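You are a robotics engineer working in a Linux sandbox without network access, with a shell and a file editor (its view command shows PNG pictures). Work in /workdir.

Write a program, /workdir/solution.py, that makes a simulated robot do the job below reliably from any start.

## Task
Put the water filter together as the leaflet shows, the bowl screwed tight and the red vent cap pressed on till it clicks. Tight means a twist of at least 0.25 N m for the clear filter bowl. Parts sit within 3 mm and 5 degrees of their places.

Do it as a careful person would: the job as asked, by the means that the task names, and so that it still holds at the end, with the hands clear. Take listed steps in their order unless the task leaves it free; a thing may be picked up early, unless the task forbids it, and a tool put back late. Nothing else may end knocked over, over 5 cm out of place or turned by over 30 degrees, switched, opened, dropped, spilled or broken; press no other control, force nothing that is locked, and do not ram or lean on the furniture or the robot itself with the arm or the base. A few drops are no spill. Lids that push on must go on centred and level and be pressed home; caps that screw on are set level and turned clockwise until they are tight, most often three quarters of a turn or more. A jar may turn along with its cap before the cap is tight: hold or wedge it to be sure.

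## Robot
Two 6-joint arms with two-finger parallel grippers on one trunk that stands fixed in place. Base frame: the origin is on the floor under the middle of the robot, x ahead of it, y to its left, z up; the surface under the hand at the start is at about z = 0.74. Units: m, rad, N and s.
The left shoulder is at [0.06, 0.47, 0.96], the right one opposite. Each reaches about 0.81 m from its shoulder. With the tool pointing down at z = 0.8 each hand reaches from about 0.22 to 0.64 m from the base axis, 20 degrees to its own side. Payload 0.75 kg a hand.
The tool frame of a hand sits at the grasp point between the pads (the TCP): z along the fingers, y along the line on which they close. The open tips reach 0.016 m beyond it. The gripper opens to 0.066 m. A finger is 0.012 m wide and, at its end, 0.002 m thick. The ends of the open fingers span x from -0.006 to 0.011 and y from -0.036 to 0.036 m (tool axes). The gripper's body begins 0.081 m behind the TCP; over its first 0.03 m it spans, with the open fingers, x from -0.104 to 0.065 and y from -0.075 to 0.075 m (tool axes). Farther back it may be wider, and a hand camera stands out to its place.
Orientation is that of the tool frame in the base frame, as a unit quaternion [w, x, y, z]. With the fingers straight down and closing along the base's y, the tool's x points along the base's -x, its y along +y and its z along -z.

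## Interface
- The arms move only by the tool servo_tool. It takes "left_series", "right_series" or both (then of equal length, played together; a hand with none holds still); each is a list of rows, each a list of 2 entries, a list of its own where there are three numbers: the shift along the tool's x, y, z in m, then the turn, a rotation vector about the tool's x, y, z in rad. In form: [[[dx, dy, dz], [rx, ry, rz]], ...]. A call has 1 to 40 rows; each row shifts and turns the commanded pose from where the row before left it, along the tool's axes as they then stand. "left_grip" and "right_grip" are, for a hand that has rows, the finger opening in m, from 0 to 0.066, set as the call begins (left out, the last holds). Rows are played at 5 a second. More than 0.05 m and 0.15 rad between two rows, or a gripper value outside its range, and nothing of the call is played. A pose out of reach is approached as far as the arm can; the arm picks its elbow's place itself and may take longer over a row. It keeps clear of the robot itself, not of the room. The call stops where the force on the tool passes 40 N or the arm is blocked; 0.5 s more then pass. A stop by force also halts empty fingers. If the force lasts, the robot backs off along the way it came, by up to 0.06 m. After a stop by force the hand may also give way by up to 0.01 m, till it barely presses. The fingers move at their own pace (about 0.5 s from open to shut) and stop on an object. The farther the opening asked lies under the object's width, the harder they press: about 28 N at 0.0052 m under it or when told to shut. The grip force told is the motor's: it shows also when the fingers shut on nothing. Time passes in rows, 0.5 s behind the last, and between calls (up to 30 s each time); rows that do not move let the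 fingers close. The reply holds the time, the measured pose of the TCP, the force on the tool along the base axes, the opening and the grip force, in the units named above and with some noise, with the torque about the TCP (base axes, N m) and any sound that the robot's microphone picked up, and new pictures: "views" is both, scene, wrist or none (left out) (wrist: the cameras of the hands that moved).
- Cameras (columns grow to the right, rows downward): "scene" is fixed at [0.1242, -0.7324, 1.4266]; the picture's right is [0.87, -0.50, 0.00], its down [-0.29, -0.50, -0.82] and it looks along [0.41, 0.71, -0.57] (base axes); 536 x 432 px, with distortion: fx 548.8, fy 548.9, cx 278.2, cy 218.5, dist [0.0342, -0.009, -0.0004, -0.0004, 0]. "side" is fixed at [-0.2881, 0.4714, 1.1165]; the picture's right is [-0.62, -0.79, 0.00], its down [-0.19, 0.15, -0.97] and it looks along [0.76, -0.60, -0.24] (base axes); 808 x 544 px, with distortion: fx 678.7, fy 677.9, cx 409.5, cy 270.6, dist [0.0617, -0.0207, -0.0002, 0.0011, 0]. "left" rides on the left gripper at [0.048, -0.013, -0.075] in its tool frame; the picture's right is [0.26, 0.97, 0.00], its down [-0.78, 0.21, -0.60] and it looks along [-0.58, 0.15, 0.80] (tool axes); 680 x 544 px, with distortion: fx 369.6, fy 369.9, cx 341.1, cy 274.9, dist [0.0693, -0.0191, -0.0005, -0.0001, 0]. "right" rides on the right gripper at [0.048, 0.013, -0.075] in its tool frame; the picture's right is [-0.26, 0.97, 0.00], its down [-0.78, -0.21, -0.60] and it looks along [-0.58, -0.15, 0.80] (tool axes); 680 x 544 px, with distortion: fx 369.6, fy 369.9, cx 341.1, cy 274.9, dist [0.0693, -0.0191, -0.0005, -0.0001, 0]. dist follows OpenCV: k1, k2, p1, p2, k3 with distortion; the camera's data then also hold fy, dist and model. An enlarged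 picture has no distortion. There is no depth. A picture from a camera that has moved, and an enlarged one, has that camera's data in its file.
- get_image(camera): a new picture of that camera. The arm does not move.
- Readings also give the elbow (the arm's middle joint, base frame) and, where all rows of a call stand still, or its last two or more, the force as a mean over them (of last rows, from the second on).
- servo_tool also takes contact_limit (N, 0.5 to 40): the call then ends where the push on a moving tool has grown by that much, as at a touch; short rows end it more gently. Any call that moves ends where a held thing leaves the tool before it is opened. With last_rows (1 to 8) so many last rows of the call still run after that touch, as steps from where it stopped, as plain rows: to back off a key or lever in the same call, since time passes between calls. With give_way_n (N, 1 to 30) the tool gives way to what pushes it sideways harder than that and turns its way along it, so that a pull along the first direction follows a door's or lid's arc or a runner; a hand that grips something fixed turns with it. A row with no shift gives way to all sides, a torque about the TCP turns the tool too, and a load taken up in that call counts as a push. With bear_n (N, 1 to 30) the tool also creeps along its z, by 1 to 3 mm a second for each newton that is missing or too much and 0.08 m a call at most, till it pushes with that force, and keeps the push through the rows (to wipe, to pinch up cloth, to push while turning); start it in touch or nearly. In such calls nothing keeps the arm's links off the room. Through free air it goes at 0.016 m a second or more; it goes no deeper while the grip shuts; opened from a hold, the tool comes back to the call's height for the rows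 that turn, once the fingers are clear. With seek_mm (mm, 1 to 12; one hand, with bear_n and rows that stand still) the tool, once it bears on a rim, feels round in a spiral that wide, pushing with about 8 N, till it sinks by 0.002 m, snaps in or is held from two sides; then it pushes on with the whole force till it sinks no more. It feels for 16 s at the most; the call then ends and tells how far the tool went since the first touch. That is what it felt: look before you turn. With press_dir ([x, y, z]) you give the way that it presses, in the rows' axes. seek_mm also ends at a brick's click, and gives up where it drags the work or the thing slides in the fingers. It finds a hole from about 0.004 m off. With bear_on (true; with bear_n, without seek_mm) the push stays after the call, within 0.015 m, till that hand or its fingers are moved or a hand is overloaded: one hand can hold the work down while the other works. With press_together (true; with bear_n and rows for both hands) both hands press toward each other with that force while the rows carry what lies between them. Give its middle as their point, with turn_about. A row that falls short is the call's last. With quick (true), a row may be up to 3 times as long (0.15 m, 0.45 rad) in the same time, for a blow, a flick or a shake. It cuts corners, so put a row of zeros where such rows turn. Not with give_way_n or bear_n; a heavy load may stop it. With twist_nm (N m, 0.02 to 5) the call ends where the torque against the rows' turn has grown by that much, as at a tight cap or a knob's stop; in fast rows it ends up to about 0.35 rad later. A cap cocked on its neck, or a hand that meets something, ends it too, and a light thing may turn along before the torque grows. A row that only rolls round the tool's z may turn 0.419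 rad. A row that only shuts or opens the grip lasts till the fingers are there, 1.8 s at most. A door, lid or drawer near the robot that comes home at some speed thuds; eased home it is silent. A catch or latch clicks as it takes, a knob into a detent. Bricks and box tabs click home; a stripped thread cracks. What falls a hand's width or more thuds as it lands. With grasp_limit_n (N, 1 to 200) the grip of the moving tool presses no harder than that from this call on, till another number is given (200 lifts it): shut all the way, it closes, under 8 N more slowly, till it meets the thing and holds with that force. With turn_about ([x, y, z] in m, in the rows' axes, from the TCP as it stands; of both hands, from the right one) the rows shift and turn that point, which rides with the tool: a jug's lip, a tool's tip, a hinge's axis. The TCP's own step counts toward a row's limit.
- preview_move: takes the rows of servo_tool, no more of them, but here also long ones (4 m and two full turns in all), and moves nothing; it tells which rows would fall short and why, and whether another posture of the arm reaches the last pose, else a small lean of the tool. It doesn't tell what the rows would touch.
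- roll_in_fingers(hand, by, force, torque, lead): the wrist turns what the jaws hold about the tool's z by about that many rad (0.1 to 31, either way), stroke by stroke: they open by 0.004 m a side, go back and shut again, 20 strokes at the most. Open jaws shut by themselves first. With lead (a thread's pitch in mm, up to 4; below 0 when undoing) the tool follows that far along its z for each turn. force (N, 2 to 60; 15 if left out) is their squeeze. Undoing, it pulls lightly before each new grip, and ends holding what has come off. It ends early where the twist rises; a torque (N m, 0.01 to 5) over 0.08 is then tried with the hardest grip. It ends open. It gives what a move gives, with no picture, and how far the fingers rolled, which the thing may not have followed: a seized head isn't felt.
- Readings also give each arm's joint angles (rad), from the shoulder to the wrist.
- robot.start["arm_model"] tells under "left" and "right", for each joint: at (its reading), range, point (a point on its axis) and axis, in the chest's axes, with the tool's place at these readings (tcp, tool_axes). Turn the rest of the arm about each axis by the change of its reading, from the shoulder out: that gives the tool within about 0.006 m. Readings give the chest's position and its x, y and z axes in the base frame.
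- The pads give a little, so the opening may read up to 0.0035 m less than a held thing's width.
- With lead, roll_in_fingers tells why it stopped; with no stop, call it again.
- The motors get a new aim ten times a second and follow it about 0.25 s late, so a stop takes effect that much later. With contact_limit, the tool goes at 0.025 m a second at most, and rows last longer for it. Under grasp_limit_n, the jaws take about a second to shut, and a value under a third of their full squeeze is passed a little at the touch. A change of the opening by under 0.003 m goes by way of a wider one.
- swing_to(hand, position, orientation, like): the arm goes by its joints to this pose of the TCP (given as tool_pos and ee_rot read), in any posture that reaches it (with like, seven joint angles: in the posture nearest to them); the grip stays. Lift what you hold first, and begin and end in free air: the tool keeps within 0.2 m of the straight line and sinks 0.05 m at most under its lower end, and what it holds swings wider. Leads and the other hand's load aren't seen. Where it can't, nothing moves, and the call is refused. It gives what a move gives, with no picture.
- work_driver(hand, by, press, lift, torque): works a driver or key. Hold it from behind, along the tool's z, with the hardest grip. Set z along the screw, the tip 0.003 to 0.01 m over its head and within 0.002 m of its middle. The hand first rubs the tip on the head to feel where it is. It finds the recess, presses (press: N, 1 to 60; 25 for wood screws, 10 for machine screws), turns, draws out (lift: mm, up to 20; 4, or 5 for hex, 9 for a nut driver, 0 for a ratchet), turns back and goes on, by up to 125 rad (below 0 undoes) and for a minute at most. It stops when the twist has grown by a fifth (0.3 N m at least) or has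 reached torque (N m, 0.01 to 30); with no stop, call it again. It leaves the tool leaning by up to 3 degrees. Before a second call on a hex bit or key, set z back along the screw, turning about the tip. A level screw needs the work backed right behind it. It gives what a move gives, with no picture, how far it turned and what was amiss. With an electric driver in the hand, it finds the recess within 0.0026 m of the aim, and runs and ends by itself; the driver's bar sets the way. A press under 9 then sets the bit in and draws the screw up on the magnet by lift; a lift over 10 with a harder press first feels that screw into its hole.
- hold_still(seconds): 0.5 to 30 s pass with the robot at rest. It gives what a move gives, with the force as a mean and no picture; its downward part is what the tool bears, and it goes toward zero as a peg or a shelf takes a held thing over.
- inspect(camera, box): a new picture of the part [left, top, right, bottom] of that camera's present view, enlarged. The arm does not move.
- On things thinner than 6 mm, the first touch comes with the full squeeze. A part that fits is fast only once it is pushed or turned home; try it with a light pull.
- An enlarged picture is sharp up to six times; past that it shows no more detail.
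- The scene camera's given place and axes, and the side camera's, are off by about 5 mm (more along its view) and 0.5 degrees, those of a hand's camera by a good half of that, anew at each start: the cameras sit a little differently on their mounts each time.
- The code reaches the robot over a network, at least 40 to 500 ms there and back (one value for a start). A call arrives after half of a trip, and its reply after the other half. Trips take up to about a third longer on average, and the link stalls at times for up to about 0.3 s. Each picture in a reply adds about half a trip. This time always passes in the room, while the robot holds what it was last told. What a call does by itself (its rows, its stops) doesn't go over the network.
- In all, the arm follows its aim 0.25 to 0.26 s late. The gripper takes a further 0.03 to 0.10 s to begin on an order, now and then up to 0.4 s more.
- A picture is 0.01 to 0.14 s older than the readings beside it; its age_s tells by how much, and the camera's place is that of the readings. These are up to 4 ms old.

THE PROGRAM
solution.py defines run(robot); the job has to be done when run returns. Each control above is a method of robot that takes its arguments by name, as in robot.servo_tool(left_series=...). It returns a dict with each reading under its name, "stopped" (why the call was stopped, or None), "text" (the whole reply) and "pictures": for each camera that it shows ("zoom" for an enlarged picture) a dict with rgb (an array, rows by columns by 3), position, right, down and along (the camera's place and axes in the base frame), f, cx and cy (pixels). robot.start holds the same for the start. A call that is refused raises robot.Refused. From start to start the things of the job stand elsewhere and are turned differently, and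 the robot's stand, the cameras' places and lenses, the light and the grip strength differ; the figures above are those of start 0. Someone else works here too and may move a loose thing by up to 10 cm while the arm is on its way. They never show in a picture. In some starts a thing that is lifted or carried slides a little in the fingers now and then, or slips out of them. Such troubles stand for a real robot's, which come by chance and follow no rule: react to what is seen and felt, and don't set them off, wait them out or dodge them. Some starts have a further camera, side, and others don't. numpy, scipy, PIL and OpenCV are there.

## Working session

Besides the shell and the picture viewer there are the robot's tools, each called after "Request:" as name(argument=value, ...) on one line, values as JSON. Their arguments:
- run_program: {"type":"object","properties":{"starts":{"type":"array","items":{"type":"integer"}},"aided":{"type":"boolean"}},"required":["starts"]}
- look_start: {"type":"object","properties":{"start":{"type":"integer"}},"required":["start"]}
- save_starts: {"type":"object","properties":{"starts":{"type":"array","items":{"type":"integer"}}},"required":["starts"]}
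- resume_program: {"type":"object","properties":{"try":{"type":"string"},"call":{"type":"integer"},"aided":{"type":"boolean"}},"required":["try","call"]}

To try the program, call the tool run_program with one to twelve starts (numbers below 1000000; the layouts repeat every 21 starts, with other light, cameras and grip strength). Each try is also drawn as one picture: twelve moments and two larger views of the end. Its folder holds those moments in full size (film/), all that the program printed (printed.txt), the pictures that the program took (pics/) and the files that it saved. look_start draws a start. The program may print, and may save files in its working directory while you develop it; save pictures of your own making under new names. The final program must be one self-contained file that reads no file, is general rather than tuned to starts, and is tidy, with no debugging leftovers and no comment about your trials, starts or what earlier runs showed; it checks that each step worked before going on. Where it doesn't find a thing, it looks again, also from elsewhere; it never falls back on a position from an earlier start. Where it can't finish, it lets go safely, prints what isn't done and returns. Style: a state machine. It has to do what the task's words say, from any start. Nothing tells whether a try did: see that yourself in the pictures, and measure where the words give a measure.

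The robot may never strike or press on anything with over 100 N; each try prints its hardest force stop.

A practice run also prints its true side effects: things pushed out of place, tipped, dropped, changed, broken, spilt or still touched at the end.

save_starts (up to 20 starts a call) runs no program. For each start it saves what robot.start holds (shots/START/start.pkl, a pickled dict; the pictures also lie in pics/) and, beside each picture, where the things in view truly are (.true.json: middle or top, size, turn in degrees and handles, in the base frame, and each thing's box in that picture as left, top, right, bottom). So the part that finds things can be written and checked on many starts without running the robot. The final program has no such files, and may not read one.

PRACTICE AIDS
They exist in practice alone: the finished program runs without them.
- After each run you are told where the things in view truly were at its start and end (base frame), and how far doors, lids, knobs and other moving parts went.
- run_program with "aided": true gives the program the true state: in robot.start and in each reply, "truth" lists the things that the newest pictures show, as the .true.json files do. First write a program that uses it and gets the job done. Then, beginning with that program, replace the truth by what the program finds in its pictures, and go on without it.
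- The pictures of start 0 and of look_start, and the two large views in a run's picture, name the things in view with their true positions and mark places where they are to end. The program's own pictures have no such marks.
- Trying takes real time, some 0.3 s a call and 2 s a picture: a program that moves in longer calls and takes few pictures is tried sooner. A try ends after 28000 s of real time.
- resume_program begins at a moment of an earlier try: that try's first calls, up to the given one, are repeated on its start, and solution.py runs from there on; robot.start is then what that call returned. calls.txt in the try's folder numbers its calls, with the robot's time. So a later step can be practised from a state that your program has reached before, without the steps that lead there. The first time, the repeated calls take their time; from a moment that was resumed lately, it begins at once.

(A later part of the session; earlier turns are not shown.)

```bash
cd /workdir && cat src/5_room.py e1.py src/debug.py
```

```text
# ---------------------------------------------------------------- room to move

def span(x, y, z):
    """The corners of a box, from its ranges in mm."""
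    return MM * np.array([[a, b, c] for a in x for b in y for c in z], float)


@lru_cache(maxsize=None)
def hand_pieces(hand, opening_mm):
    """The hand in its tool frame: two fingers, then rails, camera, bracket and body."""
    camera = -13 if hand == "left" else 13
    boxes = [((-26, 26), (-75, 75), (-104, -77)), ((36, 66), (camera - 16, camera + 16), (-100, -72)),
             ((-106, -58), (-24, 24), (-150, -96)), ((-58, -30), (-14, 14), (-145, -112)),
             ((-34, 34), (-34, 34), (-228, -80))]
    return [Piece(finger(side, opening_mm * MM, True)) for side in (-1, 1)] + [Piece(span(*box)) for box in boxes]


@lru_cache(maxsize=None)
def skin(name):
    """Points all over the surface of a thing."""
    def wall(radius, low, high):
        return lathe([(radius, z) for z in np.linspace(low, high, 2 + int((high - low) / 9))], 8 + int(radius / 1.6))

    def grid(x, y, z):
        return MM * np.stack(np.meshgrid(x, y, z), -1).reshape(-1, 3)

    shape = SHAPES[name]
    if name == "leaflet":
        points = grid([0], np.linspace(-210, 210, 22), np.linspace(0, 265, 14))
        return points + points[:, 2:] * [LEAFLET_LEAN / shape.height, 0, 0]
    if name == "head":
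        return np.vstack([grid(np.linspace(-37, 37, 13), np.linspace(-50, 50, 17), [14, 29]), wall(25, 38, 53),
                          wall(5, 53, 137), grid([-60, -50, 50, 60], [-11, 0, 11], [5])])
    if name == "bowl":
        return np.vstack([wall(29.6, 0, 108), wall(16, 108, 108), wall(4, 112, 118)])
    return wall(shape.radius / MM, 0, shape.height / MM)


PLATFORM_EDGE = np.array([[x, y, 0.83] for x in (0.14, 0.19) for y in np.arange(-0.34, 0.35, 0.03)])


def gap_to(pieces, frame, points):
    """A lower bound on the distance from convex pieces at a pose to a set of points."""
    local = apply(inverse(frame), points[np.linalg.norm(points - frame[:3, 3], axis=1) < 0.28])
    if not len(local):
        return 0.05
    return min(float((local @ piece.planes[:, :3].T + piece.planes[:, 3]).max(1).min()) for piece in pieces)


def lowest(pieces, frame):
    return min(float(apply(frame, piece.points)[:, 2].min()) for piece in pieces)


def gap_to_line(first, last, points):
    share = np.clip((points - first) @ (last - first) / norm(last - first) ** 2, 0, 1)
    return float(np.linalg.norm(points - first - share[:, None] * (last - first), axis=1).min())


class Room:
    """What one hand has to keep clear of, with what it may be carrying."""

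    def __init__(self, scene, hand, opening, ignore=(), other_arm=True, floor=0.0):
        self.arm = scene.arms[hand]
        self.pieces = list(hand_pieces(hand, round(opening / MM)))
        clouds = [PLATFORM_EDGE]
        for name in set(scene.anchors) - set(ignore):
            if scene.parent(name) == hand:
                self.pieces.append(Piece(apply(scene.local(name), skin(name))))
            else:
                clouds.append(apply(scene.pose_of(name), skin(name)))
        self.points = np.vstack(clouds)
        self.above_floor = self.points[self.points[:, 2] > floor]
        self.other = next(arm for arm in scene.arms.values() if arm is not self.arm) if other_arm else None

    def clearance(self, tool):
        """How far the hand and forearm stay from things. Fingers and load may come down to the floor."""
        joints = self.arm.chain(self.arm.solve(tool))[1]
        body = self.pieces[2:7]
        gaps = [gap_to(self.pieces[:2] + self.pieces[7:], tool, self.above_floor),
                gap_to(body, tool, self.points), lowest(body, tool) - TABLE_Z,
                gap_to_line(joints[2], joints[3], self.points) - 0.04]
        if self.other:
            other_tool, other_joints, _ = self.other.chain(self.other.joints)
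            line = np.vstack([np.linspace(other_joints[2], other_joints[3], 8), np.linspace(other_joints[3], other_tool[:3, 3], 6)])
            gaps += [gap_to_line(joints[2], joints[3], line) - 0.11, gap_to_line(joints[3], tool[:3, 3], line) - 0.15]
        return min(gaps)


# ---------------------------------------------------------------- choosing a hold

@dataclass
class Hold:
    """How a part is taken: the point of the jaws that lies on its axis, and how high up that is (mm)."""
    pad: tuple
    height: float
    leans: tuple
    opening: float
    squeeze: float


HOLDS = {
    "ring": Hold((6.5, 27.6, 15.5), 0, (40, 45, 35, 50), 0.018, 200),
    "yellow": Hold((3.0, 0, 4.0), 28, (30, 35, 25, 40, 45, 50, 20, 15), WIDE_OPEN, 200),
    "green": Hold((3.0, 0, 4.0), 19, (30, 35, 25, 40, 45, 50, 20, 15), WIDE_OPEN, 200),
    "bowl": Hold((3.0, 0, 4.0), 48, (35, 40, 45, 50, 30), WIDE_OPEN, 200),
    "cap": Hold((4.0, 0, 11.0), 11, (30, 35, 25, 40, 45, 50, 20, 15), 0.04, 200),
}
SEATS = {"ring": BLOCK_TOP, "yellow": NECK_TOP, "green": NECK_TOP + 48 * MM, "bowl": 37 * MM, "cap": 146 * MM}
ENTRIES = {"ring": TUBE_TOP, "yellow": TUBE_TOP, "green": TUBE_TOP, "bowl": TUBE_TOP, "cap": 156 * MM}
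TIP_CLEARANCE = 3.0 * MM


def holding(name, foot, azimuth, lean, side):
    """The tool's pose when it holds a part that stands upright with its foot at a point."""
    hold = HOLDS[name]
    rotation = leaning(azimuth, lean)
    pad = rotation @ (MM * np.array(hold.pad) * [1, side, 1])
    below = pad[2] - (finger(1, 0, False) @ rotation[2]).min()
    return pose(rotation, foot + max(hold.height * MM, below + TIP_CLEARANCE) * UP - pad)


def sides_of(name):
    """The ring is taken by its wall, so that it stays round, and may then lie to either side."""
    return (1, -1) if HOLDS[name].pad[1] else (1,)


def backed(tool, distance):
    return shifted(tool, -distance * tool[:3, 2])


def standing_off(name, tool):
    """The pose from which a hand looks at a part before it comes down on it."""
    rise = TABLE_Z + SHAPES[name].height + 0.03 - tool[2, 3]
    return backed(tool, max(rise / -tool[2, 2], 0.06))


def strain(arm, tool):
    """How awkward a pose is for an arm; infinite if it is out of reach."""
    joints = arm.solve(tool)
    stretch = arm.stretch(tool)
    if stretch > 0.985 or arm.margin(joints) < 0.08:
        return np.inf
    return 4 * ramp(stretch, 0.93, 0.985) ** 2 + 3 * ramp(-abs(joints[4]), -0.3, -0.1) + 0.2 * abs(joints[3])


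def crowding(clearance):
    return np.inf if clearance < 0.5 * MM else 6 * ramp(-clearance, -0.016, -0.0005) ** 2


def best_azimuth(room, poses_at, place):
    """The cost and azimuth of the easiest way to go through some poses, which depend on the azimuth."""
    reach = place - room.arm.shoulder
    best = np.inf, None
    for offset in sorted(np.arange(-105, 106, 7.5) * DEG, key=abs):
        azimuth = np.arctan2(reach[1], reach[0]) + offset
        poses = poses_at(azimuth)
        cost = 0.6 * abs(offset) + max(strain(room.arm, tool) for tool in poses)
        if cost < best[0]:
            cost += crowding(min(room.clearance(tool) for tool in poses))
            best = min(best, (cost, azimuth), key=lambda option: option[0])
    return best


@dataclass
class Plan:
    cost: float
    hand: str
    lean: float
    side: int
    pick_azimuth: float
    place_azimuth: float
    spot: np.ndarray = None


def table_option(room, name, foot, lean, side):
    def poses_at(azimuth):
        tool = holding(name, foot, azimuth, lean, side)
        return [tool, backed(tool, 0.015), backed(tool, 0.035), standing_off(name, tool), shifted(tool, 0.03 * UP)]

    return best_azimuth(room, poses_at, foot)


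def head_option(room, name, head, lean, side):
    def poses_at(azimuth):
        seated = holding(name, head + max(SEATS[name], NECK_TOP * (name == "ring")) * UP, azimuth, lean, side)
        return [seated, backed(seated, 0.04), holding(name, head + (ENTRIES[name] + 0.012) * UP, azimuth, lean, side)]

    return best_azimuth(room, poses_at, head)


def plan_direct(scene, name, foot):
    """The easiest way for one hand to take a part from a place on the table to the head."""
    plans = []
    head = scene.pose_of("head")[:3, 3]
    for hand in HANDS:
        room = Room(scene, hand, HOLDS[name].opening, [name], other_arm=False)
        over_head = Room(scene, hand, HOLDS[name].opening, [name], other_arm=False, floor=head[2] + max(SEATS[name], NECK_TOP) + 3 * MM)
        for (rank, lean), side in product(enumerate(np.array(HOLDS[name].leans) * DEG), sides_of(name)):
            place_cost, place_azimuth = head_option(over_head, name, head, lean, side)
            if place_cost < np.inf:
                pick_cost, pick_azimuth = table_option(room, name, foot, lean, side)
                plans.append(Plan(0.2 * rank + pick_cost + 1.5 * place_cost, hand, lean, side, pick_azimuth, place_azimuth))
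    return min(plans, key=lambda plan: plan.cost, default=Plan(np.inf, None, 0, 0, 0, 0))


def free_spots(scene, name):
    """A few open places on the table that both hands reach, the most open first."""
    places = table_grid(0.02, (0.32, 0.47, -0.2, 0.21))
    others = np.vstack([apply(scene.pose_of(other), skin(other))[::3] for other in scene.anchors if other != name])
    openness = np.linalg.norm(places[:, None, :2] - others[:, :2], axis=2).min(1) - SHAPES[name].radius
    score = np.minimum(openness, 0.07) - 0.1 * np.linalg.norm(places[:, :2] - [0.39, 0.0], axis=1)
    spots = []
    while len(spots) < 4 and openness[score.argmax()] > 0.025 and score.max() > -1:
        spots.append(places[score.argmax()])
        score[np.linalg.norm(places - spots[-1], axis=1) < 0.07] = -1
    return spots


def plan_carry(scene, name):
    """Plan to take a part to the head or, where that is awkward, first to a better spot on the table."""
    foot = scene.pose_of(name)[:3, 3]
    best = plan_direct(scene, name, foot)
    for spot in free_spots(scene, name):
        if best.cost < 4:
            break
        onward = 3 + plan_direct(scene, name, spot).cost
        for hand in HANDS if onward < best.cost else ():
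            room = Room(scene, hand, HOLDS[name].opening, ignore=[name], other_arm=False)
            for lean, side in product(np.arange(50 if name != "bowl" else 65, 19, -5) * DEG, sides_of(name)):
                pick_cost, pick_azimuth = table_option(room, name, foot, lean, side)
                if onward + pick_cost < best.cost:
                    place_cost, place_azimuth = table_option(room, name, spot, lean, side)
                    plan = Plan(onward + pick_cost + place_cost, hand, lean, side, pick_azimuth, place_azimuth, spot)
                    best = min(best, plan, key=lambda option: option.cost)
    return best


def survey(cell):
    scene = cell.scene; views = cell.first_views
    find_leaflet(scene, views)
    for name in ("head",) + PARTS:
        if find_upright(scene, views, name):
            for view in views: scene.observe(view, name)
            report(cell, name)


def pick(cell, name, plan):
    scene, hand, hold = cell.scene, plan.hand, HOLDS[name]; arm = cell.arms[hand]
    say('PICK', name, plan.hand, np.round([plan.lean / DEG, plan.side, plan.pick_azimuth / DEG, plan.place_azimuth / DEG]))
    grasp = lambda: holding(name, scene.pose_of(name)[:3, 3], plan.pick_azimuth, plan.lean, plan.side)
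    cell.park(HANDS[hand == 'left'])
    cell.travel(hand, standing_off(name, grasp()), hold.opening)
    view = cell.look(hand); scene.loosen(name, [0, 0, 0, .001, .001, 0])
    if not scene.observe(view, name): assert find_upright(scene, [view], name)
    scene.observe(view, 'head')
    cell.settle(hand, backed(grasp(), .03 if name != 'bowl' else .085), 2 * MM)
    view = cell.look(hand); scene.observe(view, name)
    cell.settle(hand, grasp(), 1.2 * MM)
    view = cell.look(hand); scene.observe(view, name); report(cell, name)
    arm.grip(0.0); say('closed', arm.opening, arm.squeeze)
    scene.put(name, inverse(scene.pose_of(hand)) @ scene.pose_of(name), IN_HAND, hand)
    cell.move(hand, shifted(scene.pose_of(hand), .03 * UP)); arm.learn()
    view = cell.look(hand); scene.observe(view, name); report(cell, name); say(arm.opening, arm.squeeze)


def carrying(cell, name, plan, foot, azimuth=None):
    local = cell.scene.local(name); R = leaning(plan.place_azimuth if azimuth is None else azimuth, plan.lean)
    R = turn_between(R @ local[:3, 2], cell.scene.pose_of('head')[:3, 2]) @ R
    return pose(R, foot - R @ local[:3, 3])


def tools(cell, name, plan):
    scene, hand = cell.scene, plan.hand
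    at = lambda h, back=0, az=None: carrying(cell, name, plan, apply(scene.pose_of('head'), h * UP) - back * heading(plan.place_azimuth), az)
    def see(zoom=False):
        view = cell.look(hand); scene.loosen(name, IN_HAND * .3)
        scene.observe(view, name); scene.observe(view, 'head')
        if name == 'cap':
            scene.observe(view, 'bowl'); z = cell.enlarge(view, 'cap', np.vstack([skin('cap'), skin('cap') - .015 * UP])); scene.observe(z, 'cap'); scene.observe(z, 'bowl')
        report(cell, name)
    height = lambda: (inverse(scene.pose_of('head')) @ scene.pose_of(name))[2, 3]
    settle = lambda h, tol, n=6: cell.settle(hand, at(h), tol, scene.local(name)[:3, 3], n)
    return at, see, height, settle


def place(cell, name, plan):
    scene, hand = cell.scene, plan.hand; arm = cell.arms[hand]
    at, see, height, settle = tools(cell, name, plan)
    def enter(top, depth, slack):
        for k in range(8):
            settle(top + .002, .7 * MM, 4)
            cell.move(hand, shifted(at(top + .002), .005 * UP), at(top - depth), step=.003); see()
            if height() < top - depth + slack: return say('ENTERED at try', k)
    top = ENTRIES[name]
    cell.travel(hand, at(top + .012, .07)); see()
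    cell.settle(hand, at(top + .012, .03), 3 * MM); see()
    settle(top + .008, 1.5 * MM); see()
    if name == 'ring':
        settle(NECK_TOP + .008, 1.5 * MM); see()
        keep(cell, 'ring', plan=plan)
        enter(NECK_TOP, .003, .001)
    elif name != 'cap':
        enter(top, .009, .003)
    if name == 'bowl':
        settle(NECK_TOP + .008, 1 * MM); see()
    if name in ('bowl', 'cap'): return keep(cell, name, plan=plan)
    if name != 'ring':
        cell.move(hand, at(SEATS[name] - .001), step=.006); see()
    arm.grip(HOLDS[name].opening)
    scene.put(name, pose(None, SEATS[name] * UP), [.02, .02, 1e-4, .001, .001, .003], 'head')
    cell.move(hand, backed(scene.pose_of(hand), .06)); arm.learn()
    view = cell.look(hand); scene.observe(view, 'head'); scene.observe(view, name); report(cell, name)


def experiment(robot):
    cell = Cell(robot); survey(cell)
    for name in PARTS[:4]:
        plan = plan_direct(cell.scene, name, cell.scene.pose_of(name)[:3, 3])
        pick(cell, name, plan); place(cell, name, plan)


# ================================================================ DEV LAYER
import pickle, time
np.set_printoptions(precision=4, suppress=True, linewidth=200)
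DBG = dict(n=0, robot=None, calls=0, clock=0, truth={}, draw=True, log=[])
TKEY = dict(ring='black', yellow='yellow', green='green', bowl='clear', cap='red')


def say(*a):
    print('[%3d %5.1f]' % (DBG['calls'], DBG['clock']), *a, flush=True)


class Spy:
    def __init__(self, robot):
        self._r = robot; self.start = robot.start; self.Refused = robot.Refused; self._note(robot.start)

    def _note(self, reply):
        DBG['clock'] = reply.get('clock', DBG['clock'])
        for t in reply.get('truth') or []:
            if isinstance(t, dict): DBG['truth'][t['name'].split()[0]] = dict(t, call=DBG['calls'])

    def __getattr__(self, name):
        f = getattr(self._r, name)
        def call(**kw):
            r = f(**kw); DBG['calls'] += 1; self._note(r); DBG['last'] = r
            extra = [l for l in r['text'].split('\n') if not l.startswith(('clock', 'left_', 'right_', 'chest', 'truth', 'left joints allow', 'right joints allow', 'stops so far'))]
            if name not in ('get_image', 'inspect') and (r['stopped'] or any(extra)): say('   !!', name, r['stopped'], extra)
            return r
        return call


_measure, _accept, _observe = Scene.measure, Scene.accept, Scene.observe


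def dbg_draw(scene, view, name, pieces, before, ok, text):
    im = view.rgb.astype(np.uint8)[:, :, ::-1].copy()
    pieces = pieces or SHAPES[name].pieces
    others, masks = ([], []) if name in HANDS else (scene.surroundings(view, name), scene.finger_masks(view))
    pts = []
    for frame, col in ((before, (0, 160, 255)), (scene.relative(view, name, scene.state), (0, 255, 0) if ok else (0, 0, 255))):
        for o in trace(view, pieces, frame, others, masks):
            for p in o.pixels[::2]: cv2.circle(im, (int(p[0] * 8), int(p[1] * 8)), 6, col, -1, cv2.LINE_AA, 3); pts.append(p)
    if not pts: return
    if view.camera in HANDS: im = im[::-1, ::-1].copy()
    cv2.putText(im, text, (4, 16), 0, .5, (255, 255, 255), 3); cv2.putText(im, text, (4, 16), 0, .5, (0, 0, 0), 1)
    DBG['n'] += 1
    cv2.imwrite('d%03d_%03d_%s_%s.jpg' % (DBG['calls'], DBG['n'], view.camera, name), im, [1, 85])


def observe(self, view, name, *a, **kw):
    before = self.relative(view, name, self.state); got = []
    def spy(s, *b, **k):
        r = _measure(s, *b, **k); got.append(r); return r
    Scene.measure = spy
    try: ok = _observe(self, view, name, *a, **kw)
    finally: Scene.measure = _measure
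    if got and got[0]:
        f = got[0][0]
        text = '%s %s%s %s sup %.2f n %d sur %.1f d(mm) %s rot %.1f' % (name, view.camera, '*' if not view.dist.any() else '', 'ok' if ok else 'NO', f.support, f.count, f.surprise, np.round(f.change[3:] / MM, 1), norm(f.change[:2]) / DEG)
        say('     obs', text)
        if DBG['draw']: dbg_draw(self, view, name, kw.get('pieces') or (a[1] if len(a) > 1 else None), before, ok, text)
    return ok


Scene.observe = observe


def report(cell, name):
    P = cell.scene.pose_of(name); c = apply(P, np.array([0, 0, SHAPES[name].height / 2])); t = DBG['truth'].get(TKEY.get(name))
    s = '%s est %s tilt %.1f' % (name, np.round(c / MM, 1), tilt_of(P) / DEG)
    if 'head' in cell.scene.anchors and name != 'head': s += ' foot-head %s' % np.round((P[:3, 3] - cell.scene.pose_of('head')[:3, 3]) / MM, 1)
    if t: s += ' | true(%d) %s tilt %s yaw %s' % (t['call'], np.round(np.array(t['centre']) / MM), t['tilt'], t['yaw'])
    say('  >>', s)


_move = Cell.move


def move(self, hand, *goals, **kw):
    r = _move(self, hand, *goals, **kw); goal = goals[-1]; T = self.scene.pose_of(hand); arm = self.arms[hand]
    say('   mv', hand, 'to', np.round(goal[:3, 3] / MM), 'err', np.round((T[:3, 3] - goal[:3, 3]) / MM, 1), 'deg', np.round(turn_vector(T[:3, :3] @ goal[:3, :3].T) / DEG, 1),
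        'aim-q', np.round((arm.aim - arm.joints) * 1e3).astype(int), 'F', np.round(arm.force).astype(int), 'M', np.round(arm.torque, 2), 'op %.1f/%.0f' % (arm.opening / MM, arm.squeeze))
    return r


Cell.move = move
_travel = Cell.travel


def travel(self, hand, goal, *a, **kw):
    t = time.process_time(); r = _travel(self, hand, goal, *a, **kw); T = self.scene.pose_of(hand); arm = self.arms[hand]
    say('   travel', hand, 'q', np.round(arm.joints, 2), 'op %.1f' % (arm.opening / MM), 'cpu %.1f' % (time.process_time() - t))
    return r


Cell.travel = travel
_learn = Arm.learn


def learn(self):
    DBG['log'].append(('lag', self.hand, self.joints.copy(), self.aim.copy(), self.direction.copy(), self.moving.copy(), self.lags(self.joints).copy(), self.fell_short, self.synced))
    _learn(self)


Arm.learn = learn
_fit_outline = fit_outline


def measure(self, view, name, pieces=None, *a, **kw):
    r = _measure0(self, view, name, pieces, *a, **kw)
    if r and name not in HANDS and not pieces:
        DBG['log'].append(('fit', DBG['calls'], view.camera, float(view.rgb[::3, ::3].sum(dtype=float)), view.cast, name, self.relative(view, name, self.state), r[2],
                           {o: self.relative(view, o, self.state) for o in self.anchors if o != name}, self.finger_masks(view), r[0].support, r[0].change))
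    return r


_measure0 = _measure; _measure = Scene.measure = measure
_run = globals().get('run')


def keep(cell, tag, **extra):
    d = dict(scene={k: v for k, v in vars(cell.scene).items() if k != 'arms'}, casts=cell.casts, arms={h: {k: v for k, v in vars(a).items() if k != 'robot'} for h, a in cell.arms.items()},
             extra={k: vars(v) if isinstance(v, Plan) else v for k, v in extra.items()}, calls=DBG['calls'])
    pickle.dump(d, open('keep_%s.pkl' % tag, 'wb')); say('KEEP', tag, 'at call', DBG['calls'])


def restore(robot, path):
    d = pickle.load(open(path, 'rb')); cell = Cell.__new__(Cell); cell.robot = robot; cell.casts = d['casts']; cell.arms = {}
    for h in HANDS: a = cell.arms[h] = Arm.__new__(Arm); vars(a).update(d['arms'][h]); a.robot = robot
    cell.scene = Scene.__new__(Scene); vars(cell.scene).update(d['scene']); cell.scene.arms = cell.arms; DBG['calls'] = d['calls']
    return cell, d['extra']


def run(robot):
    try: (globals().get('experiment') or _run)(Spy(robot))
    finally: pickle.dump(DBG['log'], open('log.pkl', 'wb'))
```

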